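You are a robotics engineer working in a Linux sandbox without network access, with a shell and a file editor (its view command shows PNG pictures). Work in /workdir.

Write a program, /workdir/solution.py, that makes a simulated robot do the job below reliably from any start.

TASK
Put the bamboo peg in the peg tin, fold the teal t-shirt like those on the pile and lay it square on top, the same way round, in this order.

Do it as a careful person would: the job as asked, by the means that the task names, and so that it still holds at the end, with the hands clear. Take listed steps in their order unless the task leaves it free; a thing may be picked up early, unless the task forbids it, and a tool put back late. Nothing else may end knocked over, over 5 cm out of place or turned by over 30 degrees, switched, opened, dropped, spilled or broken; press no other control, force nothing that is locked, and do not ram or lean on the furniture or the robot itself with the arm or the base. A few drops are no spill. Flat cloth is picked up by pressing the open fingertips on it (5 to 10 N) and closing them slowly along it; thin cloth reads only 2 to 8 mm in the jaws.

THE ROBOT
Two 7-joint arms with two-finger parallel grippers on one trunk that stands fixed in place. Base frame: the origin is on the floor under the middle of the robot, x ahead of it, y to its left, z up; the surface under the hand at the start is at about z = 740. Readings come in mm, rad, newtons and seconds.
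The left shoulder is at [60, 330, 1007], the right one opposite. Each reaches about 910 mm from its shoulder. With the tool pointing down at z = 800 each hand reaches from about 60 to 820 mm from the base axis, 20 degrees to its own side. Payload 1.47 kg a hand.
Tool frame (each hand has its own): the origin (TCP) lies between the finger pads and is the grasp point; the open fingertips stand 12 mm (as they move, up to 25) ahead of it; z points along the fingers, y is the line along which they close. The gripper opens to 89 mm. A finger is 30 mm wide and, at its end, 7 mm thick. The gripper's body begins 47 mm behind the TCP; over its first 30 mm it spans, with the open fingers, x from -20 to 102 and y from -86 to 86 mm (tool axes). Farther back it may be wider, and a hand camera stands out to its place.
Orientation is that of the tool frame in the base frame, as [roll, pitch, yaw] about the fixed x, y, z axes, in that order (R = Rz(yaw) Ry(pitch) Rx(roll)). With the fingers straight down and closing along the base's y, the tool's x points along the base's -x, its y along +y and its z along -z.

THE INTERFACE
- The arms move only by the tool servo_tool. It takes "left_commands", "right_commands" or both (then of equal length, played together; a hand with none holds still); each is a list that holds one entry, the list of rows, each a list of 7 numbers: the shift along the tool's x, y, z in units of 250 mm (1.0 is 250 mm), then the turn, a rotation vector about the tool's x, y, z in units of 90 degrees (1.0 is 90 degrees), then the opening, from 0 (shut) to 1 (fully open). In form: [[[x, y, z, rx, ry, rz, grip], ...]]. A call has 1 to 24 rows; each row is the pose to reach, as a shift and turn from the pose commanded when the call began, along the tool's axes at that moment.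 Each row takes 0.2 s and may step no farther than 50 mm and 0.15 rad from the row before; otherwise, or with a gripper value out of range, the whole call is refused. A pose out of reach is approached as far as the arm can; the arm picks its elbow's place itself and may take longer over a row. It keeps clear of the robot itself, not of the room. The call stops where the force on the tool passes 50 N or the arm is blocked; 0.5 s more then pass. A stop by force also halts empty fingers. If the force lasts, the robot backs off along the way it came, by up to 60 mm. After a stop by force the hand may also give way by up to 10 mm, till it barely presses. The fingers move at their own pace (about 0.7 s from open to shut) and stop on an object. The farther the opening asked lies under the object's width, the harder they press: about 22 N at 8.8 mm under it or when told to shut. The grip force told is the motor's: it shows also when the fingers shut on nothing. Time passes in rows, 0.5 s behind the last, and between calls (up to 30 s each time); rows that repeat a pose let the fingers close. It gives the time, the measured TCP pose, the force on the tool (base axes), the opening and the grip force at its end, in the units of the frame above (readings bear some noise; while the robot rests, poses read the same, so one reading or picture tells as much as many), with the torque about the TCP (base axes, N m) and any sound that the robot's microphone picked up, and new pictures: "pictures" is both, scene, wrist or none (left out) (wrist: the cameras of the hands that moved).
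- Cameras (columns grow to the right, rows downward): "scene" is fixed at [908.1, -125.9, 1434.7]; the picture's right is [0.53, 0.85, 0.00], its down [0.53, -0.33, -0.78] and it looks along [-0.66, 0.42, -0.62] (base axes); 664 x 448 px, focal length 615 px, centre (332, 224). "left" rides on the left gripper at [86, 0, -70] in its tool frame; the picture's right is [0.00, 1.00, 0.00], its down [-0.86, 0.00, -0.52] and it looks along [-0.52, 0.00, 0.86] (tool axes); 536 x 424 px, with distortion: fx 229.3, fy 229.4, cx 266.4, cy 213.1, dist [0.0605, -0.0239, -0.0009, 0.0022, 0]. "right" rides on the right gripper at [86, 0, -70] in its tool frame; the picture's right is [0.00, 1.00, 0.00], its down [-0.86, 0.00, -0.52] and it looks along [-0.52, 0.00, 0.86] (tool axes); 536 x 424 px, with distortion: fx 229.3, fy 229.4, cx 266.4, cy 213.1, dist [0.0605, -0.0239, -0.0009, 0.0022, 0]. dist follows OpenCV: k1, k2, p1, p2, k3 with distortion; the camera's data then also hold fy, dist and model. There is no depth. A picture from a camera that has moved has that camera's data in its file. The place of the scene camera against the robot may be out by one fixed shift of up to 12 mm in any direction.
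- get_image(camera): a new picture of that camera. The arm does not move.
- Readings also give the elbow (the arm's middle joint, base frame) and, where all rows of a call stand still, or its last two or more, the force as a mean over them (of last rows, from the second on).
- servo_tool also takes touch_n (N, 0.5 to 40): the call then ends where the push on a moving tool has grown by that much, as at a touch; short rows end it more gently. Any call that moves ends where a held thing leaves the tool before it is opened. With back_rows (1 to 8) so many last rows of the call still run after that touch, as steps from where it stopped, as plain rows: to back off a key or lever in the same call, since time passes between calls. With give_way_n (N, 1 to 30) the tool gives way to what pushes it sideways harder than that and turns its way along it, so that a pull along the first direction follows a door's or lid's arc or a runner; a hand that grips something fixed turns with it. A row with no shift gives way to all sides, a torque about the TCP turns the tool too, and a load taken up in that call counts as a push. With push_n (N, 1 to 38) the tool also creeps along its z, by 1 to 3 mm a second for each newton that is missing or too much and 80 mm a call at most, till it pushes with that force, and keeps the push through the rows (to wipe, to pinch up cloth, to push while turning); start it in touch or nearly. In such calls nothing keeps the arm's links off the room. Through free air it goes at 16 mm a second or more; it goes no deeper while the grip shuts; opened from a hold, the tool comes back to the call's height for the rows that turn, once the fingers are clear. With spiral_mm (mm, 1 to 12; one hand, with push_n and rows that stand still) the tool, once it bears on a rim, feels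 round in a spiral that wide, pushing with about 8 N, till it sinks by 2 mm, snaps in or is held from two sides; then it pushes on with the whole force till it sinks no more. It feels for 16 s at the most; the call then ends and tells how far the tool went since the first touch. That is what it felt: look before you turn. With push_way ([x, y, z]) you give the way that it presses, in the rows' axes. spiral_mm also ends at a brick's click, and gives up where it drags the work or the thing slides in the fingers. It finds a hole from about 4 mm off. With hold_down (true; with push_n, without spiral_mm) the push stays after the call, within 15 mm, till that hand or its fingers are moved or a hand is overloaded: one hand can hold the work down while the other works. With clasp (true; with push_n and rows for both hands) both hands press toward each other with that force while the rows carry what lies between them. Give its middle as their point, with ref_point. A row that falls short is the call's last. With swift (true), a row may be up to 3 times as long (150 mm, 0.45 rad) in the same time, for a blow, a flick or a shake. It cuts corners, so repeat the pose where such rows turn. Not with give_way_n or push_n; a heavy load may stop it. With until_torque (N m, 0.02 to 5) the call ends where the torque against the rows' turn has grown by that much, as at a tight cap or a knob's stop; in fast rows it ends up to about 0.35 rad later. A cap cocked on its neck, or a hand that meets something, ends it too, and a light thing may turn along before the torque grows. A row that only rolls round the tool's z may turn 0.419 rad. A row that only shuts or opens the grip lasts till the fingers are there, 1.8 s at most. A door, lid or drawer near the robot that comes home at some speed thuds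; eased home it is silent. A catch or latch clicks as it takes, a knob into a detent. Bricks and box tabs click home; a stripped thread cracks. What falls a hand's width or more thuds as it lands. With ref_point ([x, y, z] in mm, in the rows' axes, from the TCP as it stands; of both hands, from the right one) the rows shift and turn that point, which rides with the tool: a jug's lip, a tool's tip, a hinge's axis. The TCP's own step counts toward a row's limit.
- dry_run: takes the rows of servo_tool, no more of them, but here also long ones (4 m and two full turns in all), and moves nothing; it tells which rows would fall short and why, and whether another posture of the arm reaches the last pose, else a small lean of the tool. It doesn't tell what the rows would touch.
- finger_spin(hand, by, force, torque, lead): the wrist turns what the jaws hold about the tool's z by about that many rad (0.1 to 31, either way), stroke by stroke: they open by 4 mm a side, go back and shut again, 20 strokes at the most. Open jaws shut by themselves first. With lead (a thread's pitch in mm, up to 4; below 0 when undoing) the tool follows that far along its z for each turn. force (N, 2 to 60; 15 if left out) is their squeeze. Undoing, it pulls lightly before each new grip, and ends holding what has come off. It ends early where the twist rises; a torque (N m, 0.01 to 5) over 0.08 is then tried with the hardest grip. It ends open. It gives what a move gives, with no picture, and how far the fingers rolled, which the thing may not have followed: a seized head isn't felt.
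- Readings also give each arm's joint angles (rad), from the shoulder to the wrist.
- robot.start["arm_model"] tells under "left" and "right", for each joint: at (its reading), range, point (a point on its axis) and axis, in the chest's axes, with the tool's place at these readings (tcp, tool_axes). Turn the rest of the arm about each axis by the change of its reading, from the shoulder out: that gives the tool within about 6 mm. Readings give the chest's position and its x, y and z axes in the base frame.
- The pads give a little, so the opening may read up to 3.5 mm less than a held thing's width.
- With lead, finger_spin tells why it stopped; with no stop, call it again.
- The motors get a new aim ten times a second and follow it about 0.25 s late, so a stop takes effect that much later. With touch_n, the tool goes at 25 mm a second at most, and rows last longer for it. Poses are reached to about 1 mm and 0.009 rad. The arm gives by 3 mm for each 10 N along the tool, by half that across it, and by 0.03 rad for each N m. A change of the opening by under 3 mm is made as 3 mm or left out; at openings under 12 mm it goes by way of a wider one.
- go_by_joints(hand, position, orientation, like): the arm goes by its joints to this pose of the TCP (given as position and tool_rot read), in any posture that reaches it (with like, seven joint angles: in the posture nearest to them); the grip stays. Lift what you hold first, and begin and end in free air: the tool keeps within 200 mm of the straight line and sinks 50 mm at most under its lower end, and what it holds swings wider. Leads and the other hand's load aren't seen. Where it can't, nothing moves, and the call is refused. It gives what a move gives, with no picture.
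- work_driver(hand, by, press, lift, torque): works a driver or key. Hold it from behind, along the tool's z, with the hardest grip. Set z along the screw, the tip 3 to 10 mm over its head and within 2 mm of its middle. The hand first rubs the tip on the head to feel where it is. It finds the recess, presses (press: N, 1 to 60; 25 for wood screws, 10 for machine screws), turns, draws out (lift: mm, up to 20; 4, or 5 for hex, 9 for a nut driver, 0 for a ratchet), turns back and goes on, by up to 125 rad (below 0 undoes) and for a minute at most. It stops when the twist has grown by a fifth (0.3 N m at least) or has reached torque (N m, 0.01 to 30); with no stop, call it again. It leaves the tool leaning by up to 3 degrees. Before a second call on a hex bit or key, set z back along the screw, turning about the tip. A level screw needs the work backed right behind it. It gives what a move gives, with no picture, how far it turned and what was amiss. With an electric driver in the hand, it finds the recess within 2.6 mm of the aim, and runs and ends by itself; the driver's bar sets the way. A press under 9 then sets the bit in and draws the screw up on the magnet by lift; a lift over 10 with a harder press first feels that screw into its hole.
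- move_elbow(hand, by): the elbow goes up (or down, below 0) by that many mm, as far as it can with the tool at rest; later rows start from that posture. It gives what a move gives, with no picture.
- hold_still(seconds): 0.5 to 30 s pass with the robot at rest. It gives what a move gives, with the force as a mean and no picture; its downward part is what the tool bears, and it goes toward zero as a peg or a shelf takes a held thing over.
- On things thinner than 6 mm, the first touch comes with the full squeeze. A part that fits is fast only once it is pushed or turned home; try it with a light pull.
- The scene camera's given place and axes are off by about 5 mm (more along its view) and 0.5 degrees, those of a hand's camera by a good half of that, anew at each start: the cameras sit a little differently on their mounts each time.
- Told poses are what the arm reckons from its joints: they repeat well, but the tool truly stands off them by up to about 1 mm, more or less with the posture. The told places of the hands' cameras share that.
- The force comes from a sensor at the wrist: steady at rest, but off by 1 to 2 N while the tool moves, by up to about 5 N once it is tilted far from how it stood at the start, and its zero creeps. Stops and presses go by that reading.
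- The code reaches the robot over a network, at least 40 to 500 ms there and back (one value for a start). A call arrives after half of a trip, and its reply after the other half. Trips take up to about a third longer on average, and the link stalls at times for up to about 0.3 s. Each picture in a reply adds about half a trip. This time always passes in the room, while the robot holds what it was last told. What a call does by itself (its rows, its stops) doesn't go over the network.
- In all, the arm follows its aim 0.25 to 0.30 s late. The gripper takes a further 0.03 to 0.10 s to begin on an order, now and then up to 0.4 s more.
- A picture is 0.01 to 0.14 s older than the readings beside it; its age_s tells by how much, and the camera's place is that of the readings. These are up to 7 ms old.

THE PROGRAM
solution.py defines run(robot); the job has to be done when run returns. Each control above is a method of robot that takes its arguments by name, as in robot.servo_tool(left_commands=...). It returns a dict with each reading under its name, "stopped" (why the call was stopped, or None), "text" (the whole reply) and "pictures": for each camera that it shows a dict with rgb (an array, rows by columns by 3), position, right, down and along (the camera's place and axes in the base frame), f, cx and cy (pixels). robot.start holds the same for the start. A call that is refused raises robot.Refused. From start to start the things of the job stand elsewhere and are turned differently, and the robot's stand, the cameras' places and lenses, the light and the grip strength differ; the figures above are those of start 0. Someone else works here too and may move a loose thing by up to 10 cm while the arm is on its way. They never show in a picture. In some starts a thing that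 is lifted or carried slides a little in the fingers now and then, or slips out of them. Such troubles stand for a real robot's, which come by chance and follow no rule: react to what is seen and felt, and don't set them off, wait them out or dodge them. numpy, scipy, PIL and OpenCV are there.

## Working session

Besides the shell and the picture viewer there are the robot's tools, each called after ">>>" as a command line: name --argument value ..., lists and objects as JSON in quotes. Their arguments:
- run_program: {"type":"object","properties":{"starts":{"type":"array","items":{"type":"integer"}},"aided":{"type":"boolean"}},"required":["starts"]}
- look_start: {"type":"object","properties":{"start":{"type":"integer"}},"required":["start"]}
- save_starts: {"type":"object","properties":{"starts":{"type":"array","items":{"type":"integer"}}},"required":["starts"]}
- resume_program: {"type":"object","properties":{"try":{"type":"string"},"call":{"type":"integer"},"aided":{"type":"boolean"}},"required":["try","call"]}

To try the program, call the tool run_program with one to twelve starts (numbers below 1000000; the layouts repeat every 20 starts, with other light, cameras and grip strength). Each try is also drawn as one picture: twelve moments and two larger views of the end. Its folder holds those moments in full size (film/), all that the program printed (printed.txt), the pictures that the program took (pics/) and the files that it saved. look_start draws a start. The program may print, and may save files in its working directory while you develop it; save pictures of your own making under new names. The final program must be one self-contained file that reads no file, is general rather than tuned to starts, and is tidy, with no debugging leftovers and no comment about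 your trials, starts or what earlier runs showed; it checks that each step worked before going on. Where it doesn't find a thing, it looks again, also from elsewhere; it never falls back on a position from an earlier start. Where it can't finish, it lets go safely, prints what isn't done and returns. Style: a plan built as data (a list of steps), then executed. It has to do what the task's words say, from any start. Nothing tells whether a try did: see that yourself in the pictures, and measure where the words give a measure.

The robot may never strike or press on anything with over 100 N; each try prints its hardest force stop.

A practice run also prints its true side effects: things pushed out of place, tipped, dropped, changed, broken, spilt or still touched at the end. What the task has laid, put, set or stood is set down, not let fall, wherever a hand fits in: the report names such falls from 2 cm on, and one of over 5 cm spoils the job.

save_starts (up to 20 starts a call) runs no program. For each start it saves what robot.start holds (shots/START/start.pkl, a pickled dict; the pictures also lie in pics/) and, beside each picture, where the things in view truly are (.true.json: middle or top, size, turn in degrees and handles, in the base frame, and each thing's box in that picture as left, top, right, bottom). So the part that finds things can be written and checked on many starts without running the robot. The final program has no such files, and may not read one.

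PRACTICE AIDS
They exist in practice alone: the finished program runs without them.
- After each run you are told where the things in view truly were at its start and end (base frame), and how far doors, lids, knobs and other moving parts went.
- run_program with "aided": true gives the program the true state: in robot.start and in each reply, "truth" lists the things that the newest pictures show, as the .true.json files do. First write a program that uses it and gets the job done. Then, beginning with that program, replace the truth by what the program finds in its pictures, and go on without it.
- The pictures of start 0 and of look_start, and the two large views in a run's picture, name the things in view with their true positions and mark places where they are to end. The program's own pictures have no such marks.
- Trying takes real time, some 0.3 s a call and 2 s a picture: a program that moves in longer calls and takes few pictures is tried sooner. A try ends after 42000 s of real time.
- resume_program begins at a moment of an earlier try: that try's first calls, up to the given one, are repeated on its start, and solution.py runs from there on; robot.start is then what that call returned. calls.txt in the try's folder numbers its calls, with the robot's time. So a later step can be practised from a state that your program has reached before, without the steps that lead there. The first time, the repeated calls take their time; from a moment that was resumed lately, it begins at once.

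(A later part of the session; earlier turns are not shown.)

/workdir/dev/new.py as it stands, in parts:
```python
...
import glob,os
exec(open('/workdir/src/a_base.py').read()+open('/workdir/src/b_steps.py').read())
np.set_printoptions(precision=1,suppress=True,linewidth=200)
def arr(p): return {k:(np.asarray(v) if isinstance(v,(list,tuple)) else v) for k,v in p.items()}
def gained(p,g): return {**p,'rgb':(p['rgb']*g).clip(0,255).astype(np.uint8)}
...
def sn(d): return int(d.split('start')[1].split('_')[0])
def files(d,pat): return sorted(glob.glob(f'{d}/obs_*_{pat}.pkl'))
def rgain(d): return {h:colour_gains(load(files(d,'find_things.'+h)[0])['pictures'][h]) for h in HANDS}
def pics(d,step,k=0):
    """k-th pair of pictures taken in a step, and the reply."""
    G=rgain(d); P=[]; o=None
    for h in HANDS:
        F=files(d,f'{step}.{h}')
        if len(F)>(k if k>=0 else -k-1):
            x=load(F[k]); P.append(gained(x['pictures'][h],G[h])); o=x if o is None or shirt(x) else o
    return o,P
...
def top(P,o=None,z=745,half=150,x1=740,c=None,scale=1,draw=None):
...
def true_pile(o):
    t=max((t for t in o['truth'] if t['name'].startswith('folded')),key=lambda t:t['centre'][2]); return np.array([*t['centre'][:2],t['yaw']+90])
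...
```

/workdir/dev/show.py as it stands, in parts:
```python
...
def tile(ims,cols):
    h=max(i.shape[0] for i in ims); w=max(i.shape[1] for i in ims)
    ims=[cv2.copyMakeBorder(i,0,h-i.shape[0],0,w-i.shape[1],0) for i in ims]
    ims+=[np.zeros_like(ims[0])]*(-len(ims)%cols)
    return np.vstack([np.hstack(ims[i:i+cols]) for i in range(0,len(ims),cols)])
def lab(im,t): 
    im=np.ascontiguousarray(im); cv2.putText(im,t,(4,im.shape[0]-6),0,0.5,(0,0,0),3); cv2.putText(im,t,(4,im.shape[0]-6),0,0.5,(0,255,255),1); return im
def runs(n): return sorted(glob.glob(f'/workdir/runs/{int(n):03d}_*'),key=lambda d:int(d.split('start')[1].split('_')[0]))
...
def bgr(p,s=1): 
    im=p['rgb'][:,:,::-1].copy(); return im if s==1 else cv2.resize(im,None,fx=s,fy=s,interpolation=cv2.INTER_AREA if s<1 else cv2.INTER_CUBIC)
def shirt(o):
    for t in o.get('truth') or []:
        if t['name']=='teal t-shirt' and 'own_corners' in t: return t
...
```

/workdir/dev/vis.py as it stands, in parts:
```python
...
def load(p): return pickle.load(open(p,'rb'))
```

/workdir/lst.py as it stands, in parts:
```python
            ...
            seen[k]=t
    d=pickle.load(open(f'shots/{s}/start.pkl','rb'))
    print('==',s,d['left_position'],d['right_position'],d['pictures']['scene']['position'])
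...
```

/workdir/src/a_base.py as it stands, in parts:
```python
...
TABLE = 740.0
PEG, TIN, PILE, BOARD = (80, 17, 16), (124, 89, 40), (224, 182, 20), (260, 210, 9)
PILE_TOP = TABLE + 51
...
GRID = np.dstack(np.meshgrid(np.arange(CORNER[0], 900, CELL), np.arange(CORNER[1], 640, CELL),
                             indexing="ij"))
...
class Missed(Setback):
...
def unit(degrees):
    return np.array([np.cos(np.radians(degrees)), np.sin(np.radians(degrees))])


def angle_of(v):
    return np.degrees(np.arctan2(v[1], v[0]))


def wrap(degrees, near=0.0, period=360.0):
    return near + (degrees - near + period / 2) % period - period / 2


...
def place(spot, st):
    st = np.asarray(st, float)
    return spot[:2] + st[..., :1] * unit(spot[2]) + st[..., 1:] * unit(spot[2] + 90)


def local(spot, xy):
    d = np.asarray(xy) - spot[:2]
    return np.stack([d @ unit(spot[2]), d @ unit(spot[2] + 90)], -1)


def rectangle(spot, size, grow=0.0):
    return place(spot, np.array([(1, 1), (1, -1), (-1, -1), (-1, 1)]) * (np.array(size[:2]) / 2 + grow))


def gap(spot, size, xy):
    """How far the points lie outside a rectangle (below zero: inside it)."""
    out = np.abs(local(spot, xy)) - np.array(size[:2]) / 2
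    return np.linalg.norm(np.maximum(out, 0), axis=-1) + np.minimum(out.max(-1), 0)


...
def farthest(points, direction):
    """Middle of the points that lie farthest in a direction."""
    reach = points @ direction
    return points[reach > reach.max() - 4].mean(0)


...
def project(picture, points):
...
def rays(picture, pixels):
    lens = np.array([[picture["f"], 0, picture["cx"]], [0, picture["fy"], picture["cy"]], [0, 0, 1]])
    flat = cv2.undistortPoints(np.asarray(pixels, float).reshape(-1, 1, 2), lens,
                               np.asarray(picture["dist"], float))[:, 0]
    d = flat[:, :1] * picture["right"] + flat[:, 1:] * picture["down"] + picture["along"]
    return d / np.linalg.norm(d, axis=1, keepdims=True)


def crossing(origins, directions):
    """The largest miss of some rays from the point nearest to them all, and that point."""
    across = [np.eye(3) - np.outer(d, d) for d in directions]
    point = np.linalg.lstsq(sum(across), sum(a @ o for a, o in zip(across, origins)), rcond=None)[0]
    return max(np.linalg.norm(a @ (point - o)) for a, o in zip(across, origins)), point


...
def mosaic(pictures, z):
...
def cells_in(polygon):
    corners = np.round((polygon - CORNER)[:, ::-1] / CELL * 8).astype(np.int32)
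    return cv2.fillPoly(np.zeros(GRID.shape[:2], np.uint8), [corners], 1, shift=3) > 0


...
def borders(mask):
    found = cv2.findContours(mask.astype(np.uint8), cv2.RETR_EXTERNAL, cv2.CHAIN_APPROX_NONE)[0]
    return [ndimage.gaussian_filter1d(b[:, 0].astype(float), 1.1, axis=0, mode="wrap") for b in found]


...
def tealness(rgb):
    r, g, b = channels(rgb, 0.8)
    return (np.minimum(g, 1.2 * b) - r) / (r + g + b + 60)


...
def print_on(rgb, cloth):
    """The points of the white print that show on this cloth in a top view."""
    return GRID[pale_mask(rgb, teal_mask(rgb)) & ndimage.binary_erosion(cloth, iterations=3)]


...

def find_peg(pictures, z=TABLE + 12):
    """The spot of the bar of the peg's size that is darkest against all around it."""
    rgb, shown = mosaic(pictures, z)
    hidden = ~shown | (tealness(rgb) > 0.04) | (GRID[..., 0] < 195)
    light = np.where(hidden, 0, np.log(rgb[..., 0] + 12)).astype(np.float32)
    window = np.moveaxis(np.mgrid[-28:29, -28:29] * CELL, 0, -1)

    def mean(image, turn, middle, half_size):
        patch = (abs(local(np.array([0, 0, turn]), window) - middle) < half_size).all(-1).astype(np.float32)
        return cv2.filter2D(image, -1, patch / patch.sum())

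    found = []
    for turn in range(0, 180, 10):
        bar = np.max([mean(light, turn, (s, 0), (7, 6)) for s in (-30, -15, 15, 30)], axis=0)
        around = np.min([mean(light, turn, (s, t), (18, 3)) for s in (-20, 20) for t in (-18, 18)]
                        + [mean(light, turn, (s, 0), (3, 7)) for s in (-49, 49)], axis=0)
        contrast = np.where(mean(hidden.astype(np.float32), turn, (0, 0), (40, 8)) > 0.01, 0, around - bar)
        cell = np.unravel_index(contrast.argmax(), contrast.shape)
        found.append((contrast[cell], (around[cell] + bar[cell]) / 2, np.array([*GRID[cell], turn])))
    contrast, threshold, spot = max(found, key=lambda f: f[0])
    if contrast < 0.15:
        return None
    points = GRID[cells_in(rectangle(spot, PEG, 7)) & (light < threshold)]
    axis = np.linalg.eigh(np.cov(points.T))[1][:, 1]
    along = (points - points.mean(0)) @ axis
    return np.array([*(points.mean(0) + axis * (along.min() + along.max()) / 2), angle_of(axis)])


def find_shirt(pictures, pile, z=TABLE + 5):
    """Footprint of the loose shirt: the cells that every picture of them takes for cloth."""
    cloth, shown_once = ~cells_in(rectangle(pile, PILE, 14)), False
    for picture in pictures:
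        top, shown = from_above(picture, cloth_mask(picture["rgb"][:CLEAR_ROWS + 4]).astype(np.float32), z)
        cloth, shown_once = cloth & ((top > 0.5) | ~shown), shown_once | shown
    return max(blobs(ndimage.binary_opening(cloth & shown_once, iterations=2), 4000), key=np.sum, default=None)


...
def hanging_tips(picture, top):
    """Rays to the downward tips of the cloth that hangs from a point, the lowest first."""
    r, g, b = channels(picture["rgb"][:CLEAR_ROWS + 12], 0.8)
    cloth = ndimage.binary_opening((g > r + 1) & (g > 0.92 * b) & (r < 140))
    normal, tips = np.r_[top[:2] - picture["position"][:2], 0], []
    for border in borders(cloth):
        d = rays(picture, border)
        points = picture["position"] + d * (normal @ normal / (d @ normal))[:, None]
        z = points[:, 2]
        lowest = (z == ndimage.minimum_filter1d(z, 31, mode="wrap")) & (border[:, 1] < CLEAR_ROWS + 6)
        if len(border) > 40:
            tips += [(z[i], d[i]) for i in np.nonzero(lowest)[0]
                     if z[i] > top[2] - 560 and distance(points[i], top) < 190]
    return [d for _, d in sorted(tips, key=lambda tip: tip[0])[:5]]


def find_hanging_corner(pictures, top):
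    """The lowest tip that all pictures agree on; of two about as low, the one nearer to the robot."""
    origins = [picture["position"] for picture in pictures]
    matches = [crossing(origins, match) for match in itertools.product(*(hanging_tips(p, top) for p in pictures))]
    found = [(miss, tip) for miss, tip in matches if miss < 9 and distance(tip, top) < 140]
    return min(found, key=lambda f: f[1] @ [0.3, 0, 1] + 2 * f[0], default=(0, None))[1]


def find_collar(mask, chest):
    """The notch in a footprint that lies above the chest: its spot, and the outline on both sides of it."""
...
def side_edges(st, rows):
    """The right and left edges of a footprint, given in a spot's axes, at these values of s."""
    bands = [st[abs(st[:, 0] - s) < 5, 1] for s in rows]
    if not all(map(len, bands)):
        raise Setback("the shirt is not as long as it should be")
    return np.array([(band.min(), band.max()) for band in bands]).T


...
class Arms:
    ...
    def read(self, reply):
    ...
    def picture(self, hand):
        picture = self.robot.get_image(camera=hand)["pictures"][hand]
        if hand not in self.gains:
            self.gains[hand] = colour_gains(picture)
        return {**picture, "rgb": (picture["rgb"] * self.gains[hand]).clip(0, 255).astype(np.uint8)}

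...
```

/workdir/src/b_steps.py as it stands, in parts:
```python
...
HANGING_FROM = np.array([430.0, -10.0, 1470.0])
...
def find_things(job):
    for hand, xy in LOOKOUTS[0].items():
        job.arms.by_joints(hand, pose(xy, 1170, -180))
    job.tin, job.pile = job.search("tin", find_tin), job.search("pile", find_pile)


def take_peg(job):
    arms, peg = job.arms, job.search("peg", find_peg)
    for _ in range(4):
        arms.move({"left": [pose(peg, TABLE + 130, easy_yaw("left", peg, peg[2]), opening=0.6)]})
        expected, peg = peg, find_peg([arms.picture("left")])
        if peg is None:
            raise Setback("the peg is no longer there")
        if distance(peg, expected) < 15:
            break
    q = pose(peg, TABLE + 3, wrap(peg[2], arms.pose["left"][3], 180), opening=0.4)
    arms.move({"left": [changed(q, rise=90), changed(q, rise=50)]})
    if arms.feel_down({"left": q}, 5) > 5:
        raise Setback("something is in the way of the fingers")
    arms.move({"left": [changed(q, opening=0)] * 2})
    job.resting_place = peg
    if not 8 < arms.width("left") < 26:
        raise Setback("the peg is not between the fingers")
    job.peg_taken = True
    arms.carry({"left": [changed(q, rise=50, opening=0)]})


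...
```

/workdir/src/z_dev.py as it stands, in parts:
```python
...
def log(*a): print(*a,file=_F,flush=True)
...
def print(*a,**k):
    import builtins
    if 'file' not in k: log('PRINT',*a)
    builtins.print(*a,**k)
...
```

View /workdir/v/d.jpg

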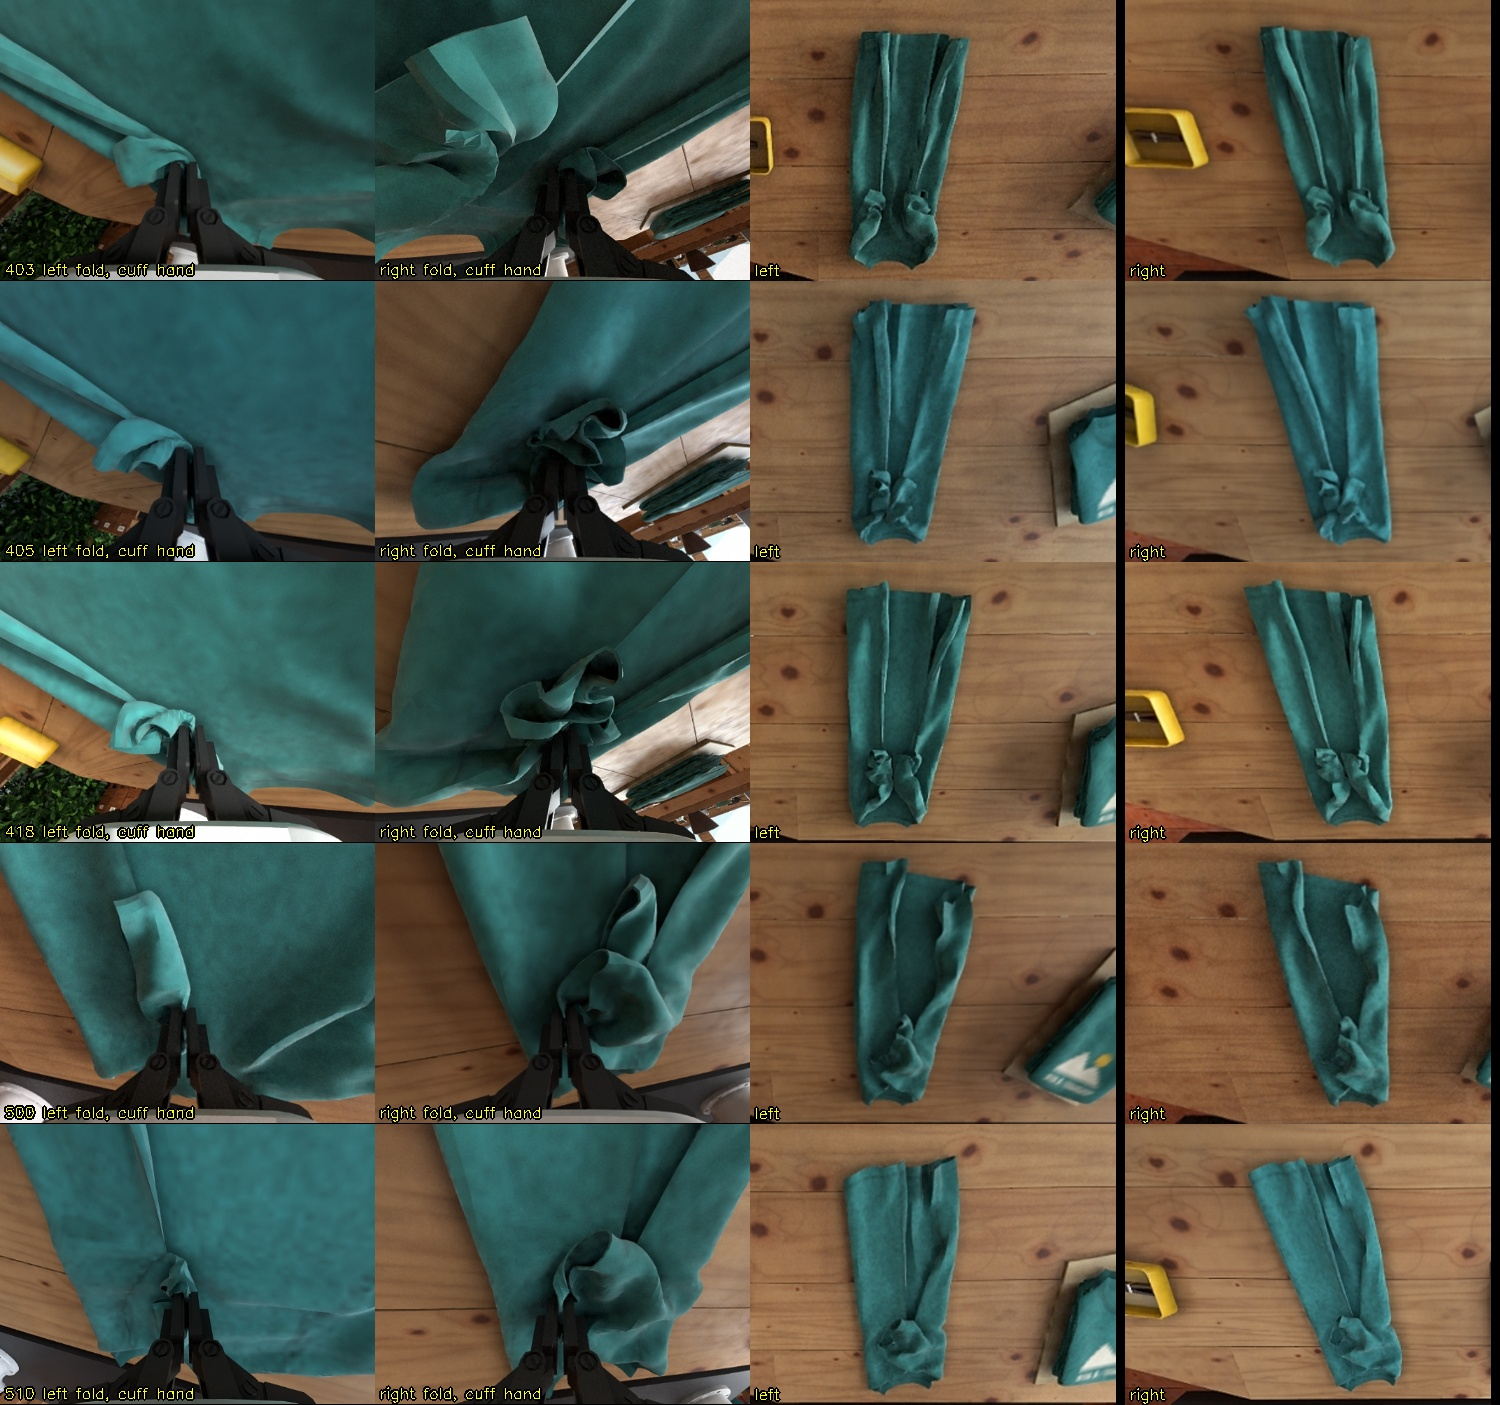

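```bash
cd /workdir; cat > /tmp/a.py <<'E'
exec(open('dev/new.py').read())
import re
def logged(d,name,k=0): return np.array(re.findall(r'-?\d+\.?\d*',[l for l in open(d+'/log.txt') if name+' [' in l][k].split(name)[1]),float)
for d in runs(15)+runs(16):
    o,P=pics(d,'find_packet')
    if not P or not files(d,'check_pile.right'): continue
    pile=logged(d,'find_pile')
    o1,P1=pics(d,'find_hem',-1); t=shirt(o1); N=np.array(t['neck'][:2]); m=GRID[find_shirt(P1,pile,748)]; sp=np.r_[N,angle_of(m.mean(0)-N)]
    a=local(sp,m); b=local(sp,GRID[find_shirt(P,pile,752)]); T=shirt(o)
    o2,P2=pics(d,'check_pile'); tp=true_pile(o2); T2=shirt(o2)
    far=np.array([2000,2000,0.]); c=local(tp,GRID[find_shirt([P2[1]],far,803)])
    print(sn(d),'strip',a[:,0].min().round(),np.percentile(a[:,0],99.3).round(),'packet',b[:,0].min().round(),np.percentile(b[:,0],99).round(),'hem at',local(sp,np.array(T['own_corners'])[:2,:2])[:,0].round(),
      '| pile s',np.percentile(c[:,0],[.3,99.7]).round(),'t',np.percentile(c[:,1],[.5,99.5]).round(),'N',local(tp,T2['neck'][:2]).round(),'corners s',np.sort(local(tp,np.array(T2['corners'])[:,:2])[:,0]).round(),'h',T2['top_z']-791,'pile err',local(tp,logged(d,'find_pile',-1)[:2]).round())
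d='runs/016_start513'; G=rgain(d)
P=[gained(arr(load(f)['pictures']['left']),G['left']) for f in files(d,'catch_hanging_corner.left')]
tips=[hanging_tips(p,HANGING_FROM) for p in P[:3]]; print([len(t) for t in tips])
for r in sorted([crossing([p['position'] for p in P[:3]],m) for m in itertools.product(*tips)],key=lambda r:r[0])[:4]: print(r)
ims=[]
for p,T in zip(P,tips):
    im=bgr(p).copy()
    for r in T:
        u,v=project(p,[p['position']+300*r]); cv2.circle(im,(int(u[0]),int(v[0])),4,(0,0,255),1)
    ims.append(im[::-1,::-1])
cv2.imwrite('v/d.jpg',tile(ims,3))
E
python3 /tmp/a.py 2>&1 | tail -30
```

```text
400 strip -12.0 407.0 packet -9.0 210.0 hem at [97. 98.] | pile s [-130.  111.] t [-115.  117.] N [95. 19.] corners s [-115. -111.   98.   99.] h 37.0 pile err [-1. -1.]
403 strip -8.0 414.0 packet 4.0 220.0 hem at [14. 44.] | pile s [-118.  111.] t [-82.  96.] N [77. -4.] corners s [-108.  -99.   88.   97.] h 51.0 pile err [4. 3.]
404 strip -7.0 426.0 packet 3.0 237.0 hem at [42. 60.] | pile s [-122.  123.] t [-103.  105.] N [117. -21.] corners s [-117.  -96.  107.  113.] h 38.0 pile err [7. 0.]
405 strip -8.0 417.0 packet 1.0 216.0 hem at [26. 21.] | pile s [-120.  112.] t [-94.  80.] N [ 94. -10.] corners s [-104.  -98.   94.  105.] h 49.0 pile err [ 4. -4.]
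409 strip -6.0 412.0 packet 2.0 227.0 hem at [55. 81.] | pile s [-122.  111.] t [-105.  121.] N [ 82. -23.] corners s [-107. -106.   74.   87.] h 38.0 pile err [5. 2.]
411 strip -8.0 406.0 packet -4.0 217.0 hem at [ 57. 120.] | pile s [-149.  114.] t [-109.  115.] N [103.  13.] corners s [-136.  -96.   90.  102.] h 43.0 pile err [ 3. -2.]
416 strip -8.0 413.0 packet -4.0 215.0 hem at [30. 39.] | pile s [-124.  114.] t [-103.   98.] N [98. -6.] corners s [-118. -100.   84.  105.] h 38.0 pile err [5. 2.]
417 strip -13.0 410.0 packet -5.0 205.0 hem at [38. 83.] | pile s [-145.  103.] t [-102.  108.] N [85.  8.] corners s [-129. -103.   73.   93.] h 41.0 pile err [-4.  3.]
418 strip -1.0 418.0 packet 5.0 228.0 hem at [62. 70.] | pile s [-142.  107.] t [-90.  81.] N [92.  1.] corners s [-132. -116.   92.   99.] h 44.0 pile err [ 1. -2.]
419 strip -7.0 412.0 packet -1.0 218.0 hem at [33. 49.] | pile s [-138.  108.] t [-100.   99.] N [103. -13.] corners s [-124. -113.   56.  120.] h 39.0 pile err [-1. -0.]
500 strip -3.0 396.0 packet 1.0 234.0 hem at [77. 95.] | pile s [-142.  123.] t [-90.  89.] N [121.  33.] corners s [-121. -117.  108.  129.] h 38.0 pile err [-1.  3.]
505 strip -9.0 397.0 packet -3.0 230.0 hem at [41. 92.] | pile s [-125.  130.] t [-94.  79.] N [120.  10.] corners s [-111. -103.  123.  128.] h 55.0 pile err [ 6. -4.]
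509 strip -2.0 375.0 packet -2.0 233.0 hem at [ 47. 170.] | pile s [-130.  142.] t [-90.  99.] N [126.  58.] corners s [-123.  -99.  126.  130.] h 47.0 pile err [6. 1.]
510 strip -11.0 402.0 packet -3.0 211.0 hem at [25. 43.] | pile s [-128.  113.] t [-84.  91.] N [111.  13.] corners s [-113. -104.   96.  103.] h 40.0 pile err [2. 4.]
518 strip -11.0 389.0 packet -13.0 216.0 hem at [75. 69.] | pile s [-129.  131.] t [-105.  102.] N [123.  29.] corners s [-103. -102.  108.  122.] h 46.0 pile err [-1.  3.]
519 strip -21.0 417.0 packet -18.0 206.0 hem at [ 3. -0.] | pile s [-127.  109.] t [-78.  88.] N [ 93. -38.] corners s [-111. -108.  101.  105.] h 46.0 pile err [1. 5.]
[5, 5, 2]
(np.float64(28.276639050563354), array([455.5, 161.8, 965.6]))
(np.float64(28.320088942310008), array([457.2, 169.9, 965.4]))
(np.float64(34.40928431311367), array([454.6, 174.3, 958.8]))
(np.float64(34.52521710979689), array([452.9, 166.5, 958.7]))
```

View /workdir/v/d.jpg

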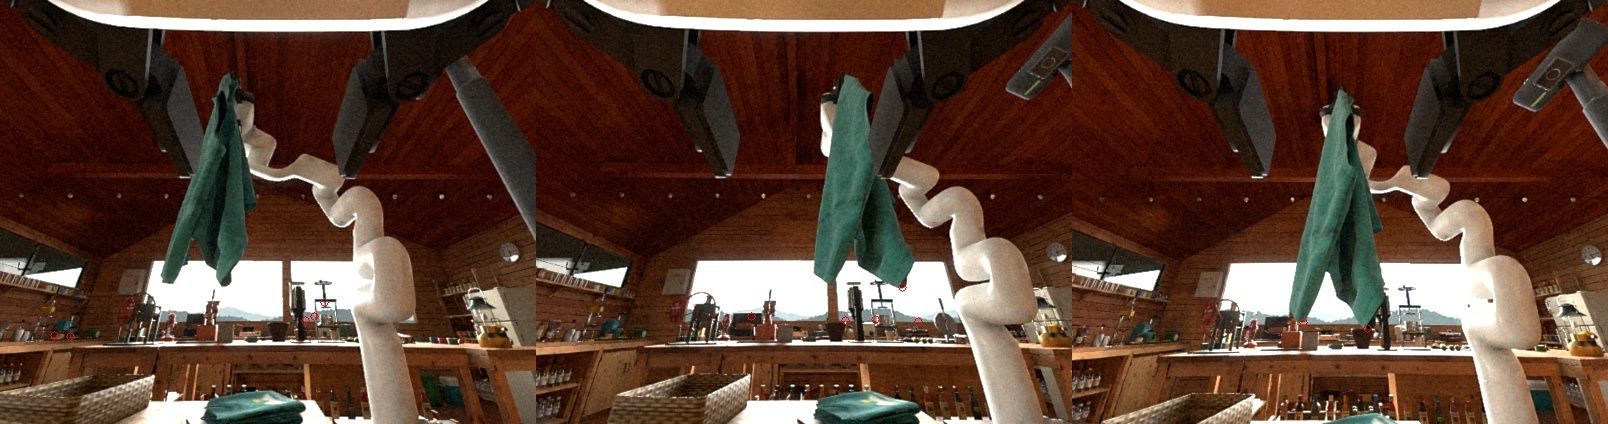

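```bash
cd /workdir; cp src/a_base.py src/a_base_016.bak; cp src/b_steps.py src/b_steps_016.bak; grep -n "FLAP_" src/b_steps_015.bak | head -3
python3 - <<'E'
import re
s=open('src/a_base.py').read()
s=s.replace('''    cloth = ndimage.binary_opening((g > r + 1) & (g > 0.92 * b) & (r < 140))
    normal, tips = np.r_[top[:2] - picture["position"][:2], 0], []
    for border in borders(cloth):
''','''    labels, _ = ndimage.label(ndimage.binary_opening((g > r + 1) & (g > 0.92 * b) & (r < 140)))
    from_the_top = labels[-3][labels[-3] > 0]
    normal, tips = np.r_[top[:2] - picture["position"][:2], 0], []
    for border in borders(np.isin(labels, from_the_top)):
''')
open('src/a_base.py','w').write(s)
E
cat > /tmp/a.py <<'E'
exec(open('dev/new.py').read())
import re
def logged(d,name,k=0): return np.array(re.findall(r'-?\d+\.?\d*',[l for l in open(d+'/log.txt') if name+' [' in l][k].split(name)[1]),float)
out=[]
for d in runs(13)+runs(14)+runs(15)+runs(16):
    F=files(d,'catch_hanging_corner.left')
    if len(F)<3: continue
    G=rgain(d); O=[load(f) for f in F[:3]]; P=[gained(arr(o['pictures']['left']),G['left']) for o in O]
    c=find_hanging_corner(P,HANGING_FROM); t=shirt(O[-1])
    if c is None: out.append(f'{sn(d)}:None'); continue
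    e=np.linalg.norm(np.array(t['own_corners'])-c,axis=1); out.append(f"{sn(d)}:{'HhSs'[e.argmin()]}{e.min():.0f}/{len(F)}")
print(*out)
src=open('src/a_base.py').read(); i=src.index('def find_peg'); j=src.index('def find_shirt')
exec(src[i:j].replace('    if contrast < 0.15:\n        return None\n','    return contrast,spot\n').replace('find_peg','peg_c'))
for d in runs(15)+runs(16):
    G=rgain(d); tin=logged(d,'find_tin'); r=[]
    for f in [files(d,'put_peg_in_tin.left')[0],files(d,'put_peg_in_tin.left')[-1]]+files(d,'lift_by_loose_end.left')[:1]:
        c,sp=peg_c([gained(arr(load(f)['pictures']['left']),G['left'])],752); r.append(f"{c:.2f}@{gap(tin,TIN,sp[:2]):.0f}")
    print(sn(d),*r,end=' | ')
E
python3 /tmp/a.py 2>&1 | tail -30
```

```text
10:FLAP_APEX, FLAP_EXTRA, FLAP_SWEEP = (1.0, 12), 12.0, 12.0
254:    middle = PACKET_WIDTH / 2 + FLAP_EXTRA / 2
265:            height = 5 + (FLAP_APEX[0] * (t - middle) + FLAP_APEX[1]) * up + turn / 22 + slant / 5
400:H7/3 403:H3/3 404:H6/3 405:H10/3 409:H6/3 410:H28/3 411:H5/3 413:H6/3 416:H16/3 417:H5/3 418:H7/3 419:H10/6 500:H11/3 504:H12/6 505:H10/3 509:H8/3 510:H8/3 511:H6/3 513:H7/4 516:H4/6 517:H5/6 518:H17/3 519:H24/3
400 0.38@135 0.32@-41 0.42@-43 | 403 0.48@117 0.35@-44 0.44@-44 | 404 0.41@77 0.38@-35 0.30@-40 | 405 0.64@113 0.28@-44 0.33@-44 | 409 0.53@77 0.31@-43 0.34@-44 | 410 0.34@67 0.20@-42 0.27@-44 | 411 0.38@147 0.28@-38 0.23@-42 | 413 0.61@66 0.13@-26 0.26@-38 | 416 0.40@98 0.29@-38 0.31@-41 | 417 0.67@37 0.19@-42 0.25@-41 | 418 0.43@88 0.40@-39 0.38@-41 | 419 0.24@82 0.34@-44 0.38@-44 | 500 0.35@133 0.41@-40 0.45@-41 | 503 0.53@116 0.14@-42 | 504 0.57@78 0.16@-36 0.23@-41 | 505 0.59@114 0.42@-42 0.38@-43 | 509 0.57@78 0.20@-40 0.31@-39 | 510 0.45@68 0.25@-41 0.28@-43 | 511 0.47@149 0.26@-42 0.24@-44 | 513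 0.49@63 0.18@-41 0.36@-42 | 516 0.46@97 0.34@-40 0.15@-44 | 517 0.60@39 0.35@-43 0.30@-43 | 518 0.47@91 0.32@-33 0.32@-39 | 519 0.38@82 0.28@-41 0.26@-42 | 
```

```bash
cd /workdir; python3 - <<'E'
s=open('src/a_base.py').read()
s=s.replace('''def find_peg(pictures, z=TABLE + 12):
    """The spot of the bar of the peg's size that is darkest against all around it."""
    rgb, shown = mosaic(pictures, z)
    hidden = ~shown | (tealness(rgb) > 0.04) | (GRID[..., 0] < 195)
''','''def find_peg(pictures, tin=None):
    """The spot of the bar of the peg's size that is darkest against all around it, anywhere or in the tin."""
    rgb, shown = mosaic(pictures, TABLE + 12)
    hidden = ~shown | (tealness(rgb) > 0.04) | (GRID[..., 0] < 195)
    if tin is not None:
        hidden |= gap(tin, TIN, GRID) > 25
    outside = hidden if tin is None else hidden | (gap(tin, TIN, GRID) > 0)
''').replace('''np.where(mean(hidden.astype(np.float32), turn''','''np.where(mean(outside.astype(np.float32), turn''').replace('''    if contrast < 0.15:
        return None
    points = GRID[cells_in(rectangle(spot, PEG, 7))''','''    if contrast < (0.15 if tin is None else 0.08):
        return None
    points = GRID[cells_in(rectangle(spot, PEG, 7))''')
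s=s.replace('''    if tin is not None:
        hidden |= gap(tin, TIN, GRID) > 25
''','')
open('src/a_base.py','w').write(s)
E
cat > /tmp/a.py <<'E'
exec(open('dev/new.py').read())
import re
def logged(d,name,k=0): return np.array(re.findall(r'-?\d+\.?\d*',[l for l in open(d+'/log.txt') if name+' [' in l][k].split(name)[1]),float)
src=open('src/a_base.py').read(); i=src.index('def find_peg'); j=src.index('def find_shirt')
exec(src[i:j].replace('    if contrast < (0.15 if tin is None else 0.08):\n        return None\n','    return contrast,spot\n').replace('find_peg','peg_c'))
for d in runs(15)+runs(16):
    G=rgain(d); tin=logged(d,'find_tin',1); r=[]; F=files(d,'put_peg_in_tin.left')
    for f in F[:3]+F[-1:]+files(d,'lift_by_loose_end.left')[:1]:
        c,sp=peg_c([gained(arr(load(f)['pictures']['left']),G['left'])],tin); r.append(f"{c:.2f}")
    print(sn(d),*r,end=' | ')
# table's left edge in each layout
import pickle
ims=[]
for s in range(20):
    try: o=pickle.load(open(f'shots/{s}/start.pkl','rb'))
    except Exception as e: continue
    p=arr(o['pictures']['left']); ims.append(lab(cv2.resize(bgr(p)[:260,:400],None,fx=.8,fy=.8),f"{s} {np.round(o['left_position'])}"))
cv2.imwrite('v/d.jpg',tile(ims,5))
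E
python3 /tmp/a.py 2>&1 | tail -30
```

```text
400 0.05 0.00 0.00 0.32 0.42 | 403 0.12 0.05 0.12 0.35 0.44 | 404 0.10 0.00 0.07 0.38 0.30 | 405 0.11 0.00 0.00 0.28 0.33 | 409 0.08 0.06 0.00 0.31 0.34 | 410 0.10 0.00 0.00 0.20 0.27 | 411 0.12 0.00 0.15 0.28 0.23 | 413 0.02 0.00 0.11 0.13 0.26 | 416 0.09 0.00 0.00 0.29 0.31 | 417 0.19 0.00 0.00 0.19 0.25 | 418 0.13 0.00 0.01 0.40 0.38 | 419 0.08 0.00 0.00 0.34 0.38 | 500 0.08 0.00 0.00 0.41 0.45 | 503 0.13 0.00 0.00 0.14 | 504 0.11 0.00 0.00 0.16 0.23 | 505 0.10 0.00 0.00 0.42 0.38 | 509 0.07 0.06 0.00 0.20 0.31 | 510 0.08 0.00 0.00 0.25 0.28 | 511 0.10 0.00 0.15 0.26 0.24 | 513 0.15 0.07 0.08 0.18 0.36 | 516 0.14 0.00 0.01 0.34 0.15 | 517 0.11 0.00 0.00 0.35 0.30 | 518 0.08 0.00 0.00 0.32 0.32 | 519 0.07 0.00 0.00 0.28 0.26 | 
```

```bash
cd /workdir; python3 - <<'E'
s=open('src/a_base.py').read()
s=s.replace('''    outside = hidden if tin is None else hidden | (gap(tin, TIN, GRID) > 0)
''','''    elsewhere = tin is not None and gap(tin, TIN, GRID) > -25
''').replace('''        contrast = np.where(mean(outside.astype(np.float32), turn, (0, 0), (40, 8)) > 0.01, 0, around - bar)''','''        covered = mean(hidden.astype(np.float32), turn, (0, 0), (40, 8)) > 0.01
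        contrast = np.where(covered | elsewhere, 0, around - bar)''')
open('src/a_base.py','w').write(s)
E
python3 /tmp/a.py 2>&1 | tail -30
```

```text
400 0.00 0.00 0.00 0.32 0.42 | 403 0.00 0.00 0.08 0.35 0.44 | 404 0.00 0.00 0.00 0.38 0.30 | 405 0.00 0.00 0.00 0.28 0.33 | 409 0.00 0.00 0.05 0.31 0.34 | 410 0.00 0.00 0.02 0.20 0.27 | 411 0.00 0.00 0.04 0.28 0.23 | 413 0.00 0.00 0.00 0.13 0.26 | 416 0.00 0.00 0.00 0.29 0.31 | 417 0.00 0.00 0.00 0.19 0.25 | 418 0.00 0.00 0.00 0.40 0.38 | 419 0.01 0.00 0.00 0.34 0.38 | 500 0.00 0.00 0.00 0.41 0.45 | 503 0.00 0.00 0.06 0.14 | 504 0.00 0.00 0.00 0.16 0.23 | 505 0.01 0.00 0.00 0.42 0.38 | 509 0.00 0.00 0.00 0.20 0.31 | 510 0.00 0.00 0.02 0.25 0.28 | 511 0.00 0.00 0.07 0.26 0.24 | 513 0.03 0.01 0.03 0.18 0.36 | 516 0.00 0.00 0.04 0.34 0.15 | 517 0.00 0.00 0.00 0.35 0.30 | 518 0.00 0.00 0.00 0.32 0.32 | 519 0.00 0.00 0.00 0.28 0.26 | 
```

View /workdir/v/d.jpg

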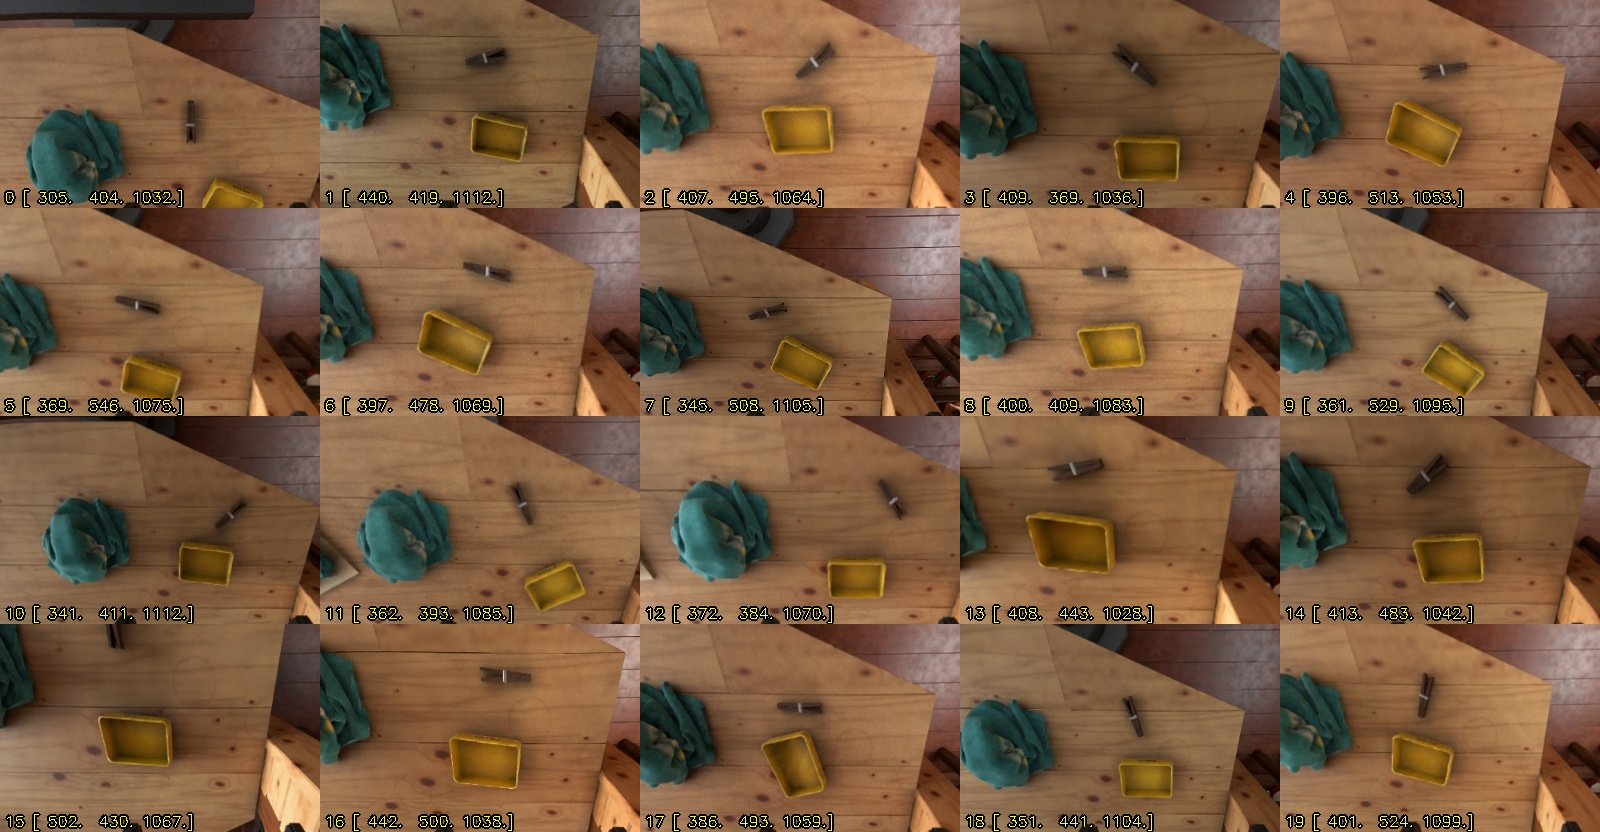

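```bash
cd /workdir; sed -i 's/0.15 if tin is None else 0.08/0.15 if tin is None else 0.1/' src/a_base.py; cat > /tmp/a.py <<'E'
exec(open('dev/new.py').read())
import pickle
for s,uv in {13:(273,52),1:(277,38),3:(325,52),8:(283,60),14:(310,51),18:(284,88),2:(297,58),6:(276,62),16:(305,30),7:(250,90),15:(283,0)}.items():
    p=arr(pickle.load(open(f'shots/{s}/start.pkl','rb'))['pictures']['left']); r=rays(p,[np.array(uv)/.8])[0]
    print(s,(p['position']+r*(740-p['position'][2])/r[2])[:2].round(),end=' ')
print()
# mean flat outline of the good lays, print centre of the pile
import re
def logged(d,name,k=0): return np.array(re.findall(r'-?\d+\.?\d*',[l for l in open(d+'/log.txt') if name+' [' in l][k].split(name)[1]),float)
for d in runs(15)+runs(16):
    o,P=pics(d,'find_outline')
    if not P: continue
    L=[l for l in open(d+'/log.txt') if '  spot' in l]; sp=np.array(re.findall(r'-?\d+\.?\d*',L[1].split(']')[0]),float); pile=logged(d,'find_pile')
    m=find_shirt(P,pile); st=local(sp,GRID[m]); col,_=find_collar(m,place(sp,(158,0)))
    r,l=side_edges(st,[60,115,170,230,300,360]) if st[:,0].max()>365 else ([],[])
    w=None
    if len(files(d,'find_packet.right'))>1:
        p=gained(arr(load(files(d,'find_packet.right')[1])['pictures']['right']),rgain(d)['right']); pl=logged(d,'find_pile',-1)
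        w=local(pl,print_on(mosaic([p],PILE_TOP-3)[0],cells_in(rectangle(pl,PILE)))); w=(len(w),w.mean(0).round())
    print(sn(d),'collar',None if col is None else (local(sp,col[:2]).round(),wrap(col[2]-sp[2]).round()),'L',np.round(l),'R',np.round(r),'hem',farthest(st,unit(45)).round(),farthest(st,unit(-45)).round(),w)
E
python3 /tmp/a.py 2>&1 | tail -30
```

```text
13 [316. 541.] 1 [323. 539.] 3 [317. 549.] 8 [321. 541.] 14 [319. 642.] 18 [318. 591.] 2 [322. 644.] 6 [320. 592.] 16 [321. 644.] 7 [318. 588.] 15 [341. 541.] 
400 collar None L [122. 152. 174. 142. 136. 124.] R [-130. -146. -146. -130. -134. -134.] hem [389. 101.] [ 394. -127.] (767, array([-46.,   2.]))
403 collar (array([ 6., -5.]), np.float64(-0.0)) L [164. 178. 178. 152. 158. 162.] R [-150. -174. -178. -142. -142. -140.] hem [423. 159.] [ 419. -134.] (805, array([-43.,  -2.]))
404 collar (array([ -1., -10.]), np.float64(-1.0)) L [153. 169. 171. 147. 152. 159.] R [-154. -186. -181. -150. -147. -146.] hem [421. 164.] [ 420. -142.] (872, array([-55.,   2.]))
405 collar (array([10., -3.]), np.float64(2.0)) L [166. 194. 200. 158. 166. 170.] R [-160. -216. -194. -140. -136. -134.] hem [430. 179.] [ 433. -124.] (793, array([-54.,   6.]))
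409 collar (array([7., 7.]), np.float64(-6.0)) L [144. 154. 152. 150. 154. 160.] R [-136. -168. -156. -134. -140. -142.] hem [419. 164.] [ 409. -136.] (793, array([-53.,   3.]))
411 collar (array([-12.,   4.]), np.float64(-2.0)) L [122. 148. 154. 154. 156. 156.] R [-112. -130. -144. -114. -122. -120.] hem [395. 143.] [ 396. -113.] (773, array([-53.,   2.]))
413 collar (array([20., 12.]), np.float64(-9.0)) L [156. 174. 180. 142. 146. 150.] R [-142. -170. -142. -148. -148. -144.] hem [418. 147.] [ 393. -124.] None
416 collar (array([-6., -3.]), np.float64(-3.0)) L [170. 194. 202. 142. 130. 136.] R [-140. -154. -142. -142. -138. -138.] hem [411. 144.] [ 406. -135.] (809, array([-47.,   2.]))
417 collar (array([-5.,  2.]), np.float64(-8.0)) L [168. 192. 192. 154. 150. 144.] R [-136. -152. -138. -136. -140. -140.] hem [408. 123.] [ 398. -135.] (789, array([-52.,   3.]))
418 collar (array([-1., -6.]), np.float64(0.0)) L [170. 194. 194. 152. 156. 158.] R [-162. -200. -182. -146. -142. -140.] hem [423. 158.] [ 412. -135.] (769, array([-53.,   5.]))
419 collar (array([-2.,  5.]), np.float64(-3.0)) L [170. 179. 176. 149. 152. 151.] R [-150. -159. -148. -132. -134. -146.] hem [414. 131.] [ 395. -142.] (786, array([-49.,   3.]))
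500 collar (array([ 5., -1.]), np.float64(-5.0)) L [162. 194. 182. 150. 150. 150.] R [-162. -196. -176. -150. -148. -150.] hem [429. 147.] [ 409. -146.] (759, array([-44.,  -4.]))
504 collar (array([  1., -21.]), np.float64(8.0)) L [159. 175. 160. 149. 160. 173.] R [-144. -192. -147. -146. -141. -140.] hem [405. 175.] [ 415. -133.] None
505 collar (array([ 11., -10.]), np.float64(5.0)) L [160. 170. 160. 168. 180. 190.] R [-144. -178. -192. -136. -128. -122.] hem [411. 188.] [ 424. -109.] (754, array([-55.,   5.]))
509 collar (array([10., -2.]), np.float64(-3.0)) L [160. 188. 190. 146. 150. 154.] R [-152. -202. -176. -148. -148. -150.] hem [435. 152.] [ 421. -144.] (765, array([-53.,   4.]))
510 collar (array([12., 13.]), np.float64(-8.0)) L [152. 170. 170. 152. 156. 160.] R [-174. -174. -138. -142. -148. -152.] hem [413. 158.] [ 398. -147.] (754, array([-53.,   1.]))
511 collar (array([ 35., -87.]), np.float64(30.0)) L [152. 176. 160. 172. 186. 202.] R [-130. -150. -156. -126. -118. -112.] hem [398. 205.] [434. -97.] None
516 collar None L [136. 168. 134. 140. 146. 150.] R [-112. -144. -118. -136. -148. -156.] hem [409. 146.] [ 384. -153.] None
517 collar (array([ 16., -19.]), np.float64(-3.0)) L [168. 186. 168. 138. 140. 140.] R [-122. -142. -132. -146. -160. -160.] hem [406. 131.] [ 362. -156.] None
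518 collar (array([ 19., -91.]), np.float64(31.0)) L [176. 198. 190. 146. 146. 146.] R [-160. -200. -156. -150. -152. -156.] hem [421. 150.] [ 400. -155.] (849, array([-54.,   4.]))
519 collar (array([-12., -19.]), np.float64(-4.0)) L [156. 184. 168. 136. 136. 136.] R [-170. -188. -144. -154. -162. -170.] hem [422. 133.] [ 378. -169.] (885, array([-50.,   1.]))
```

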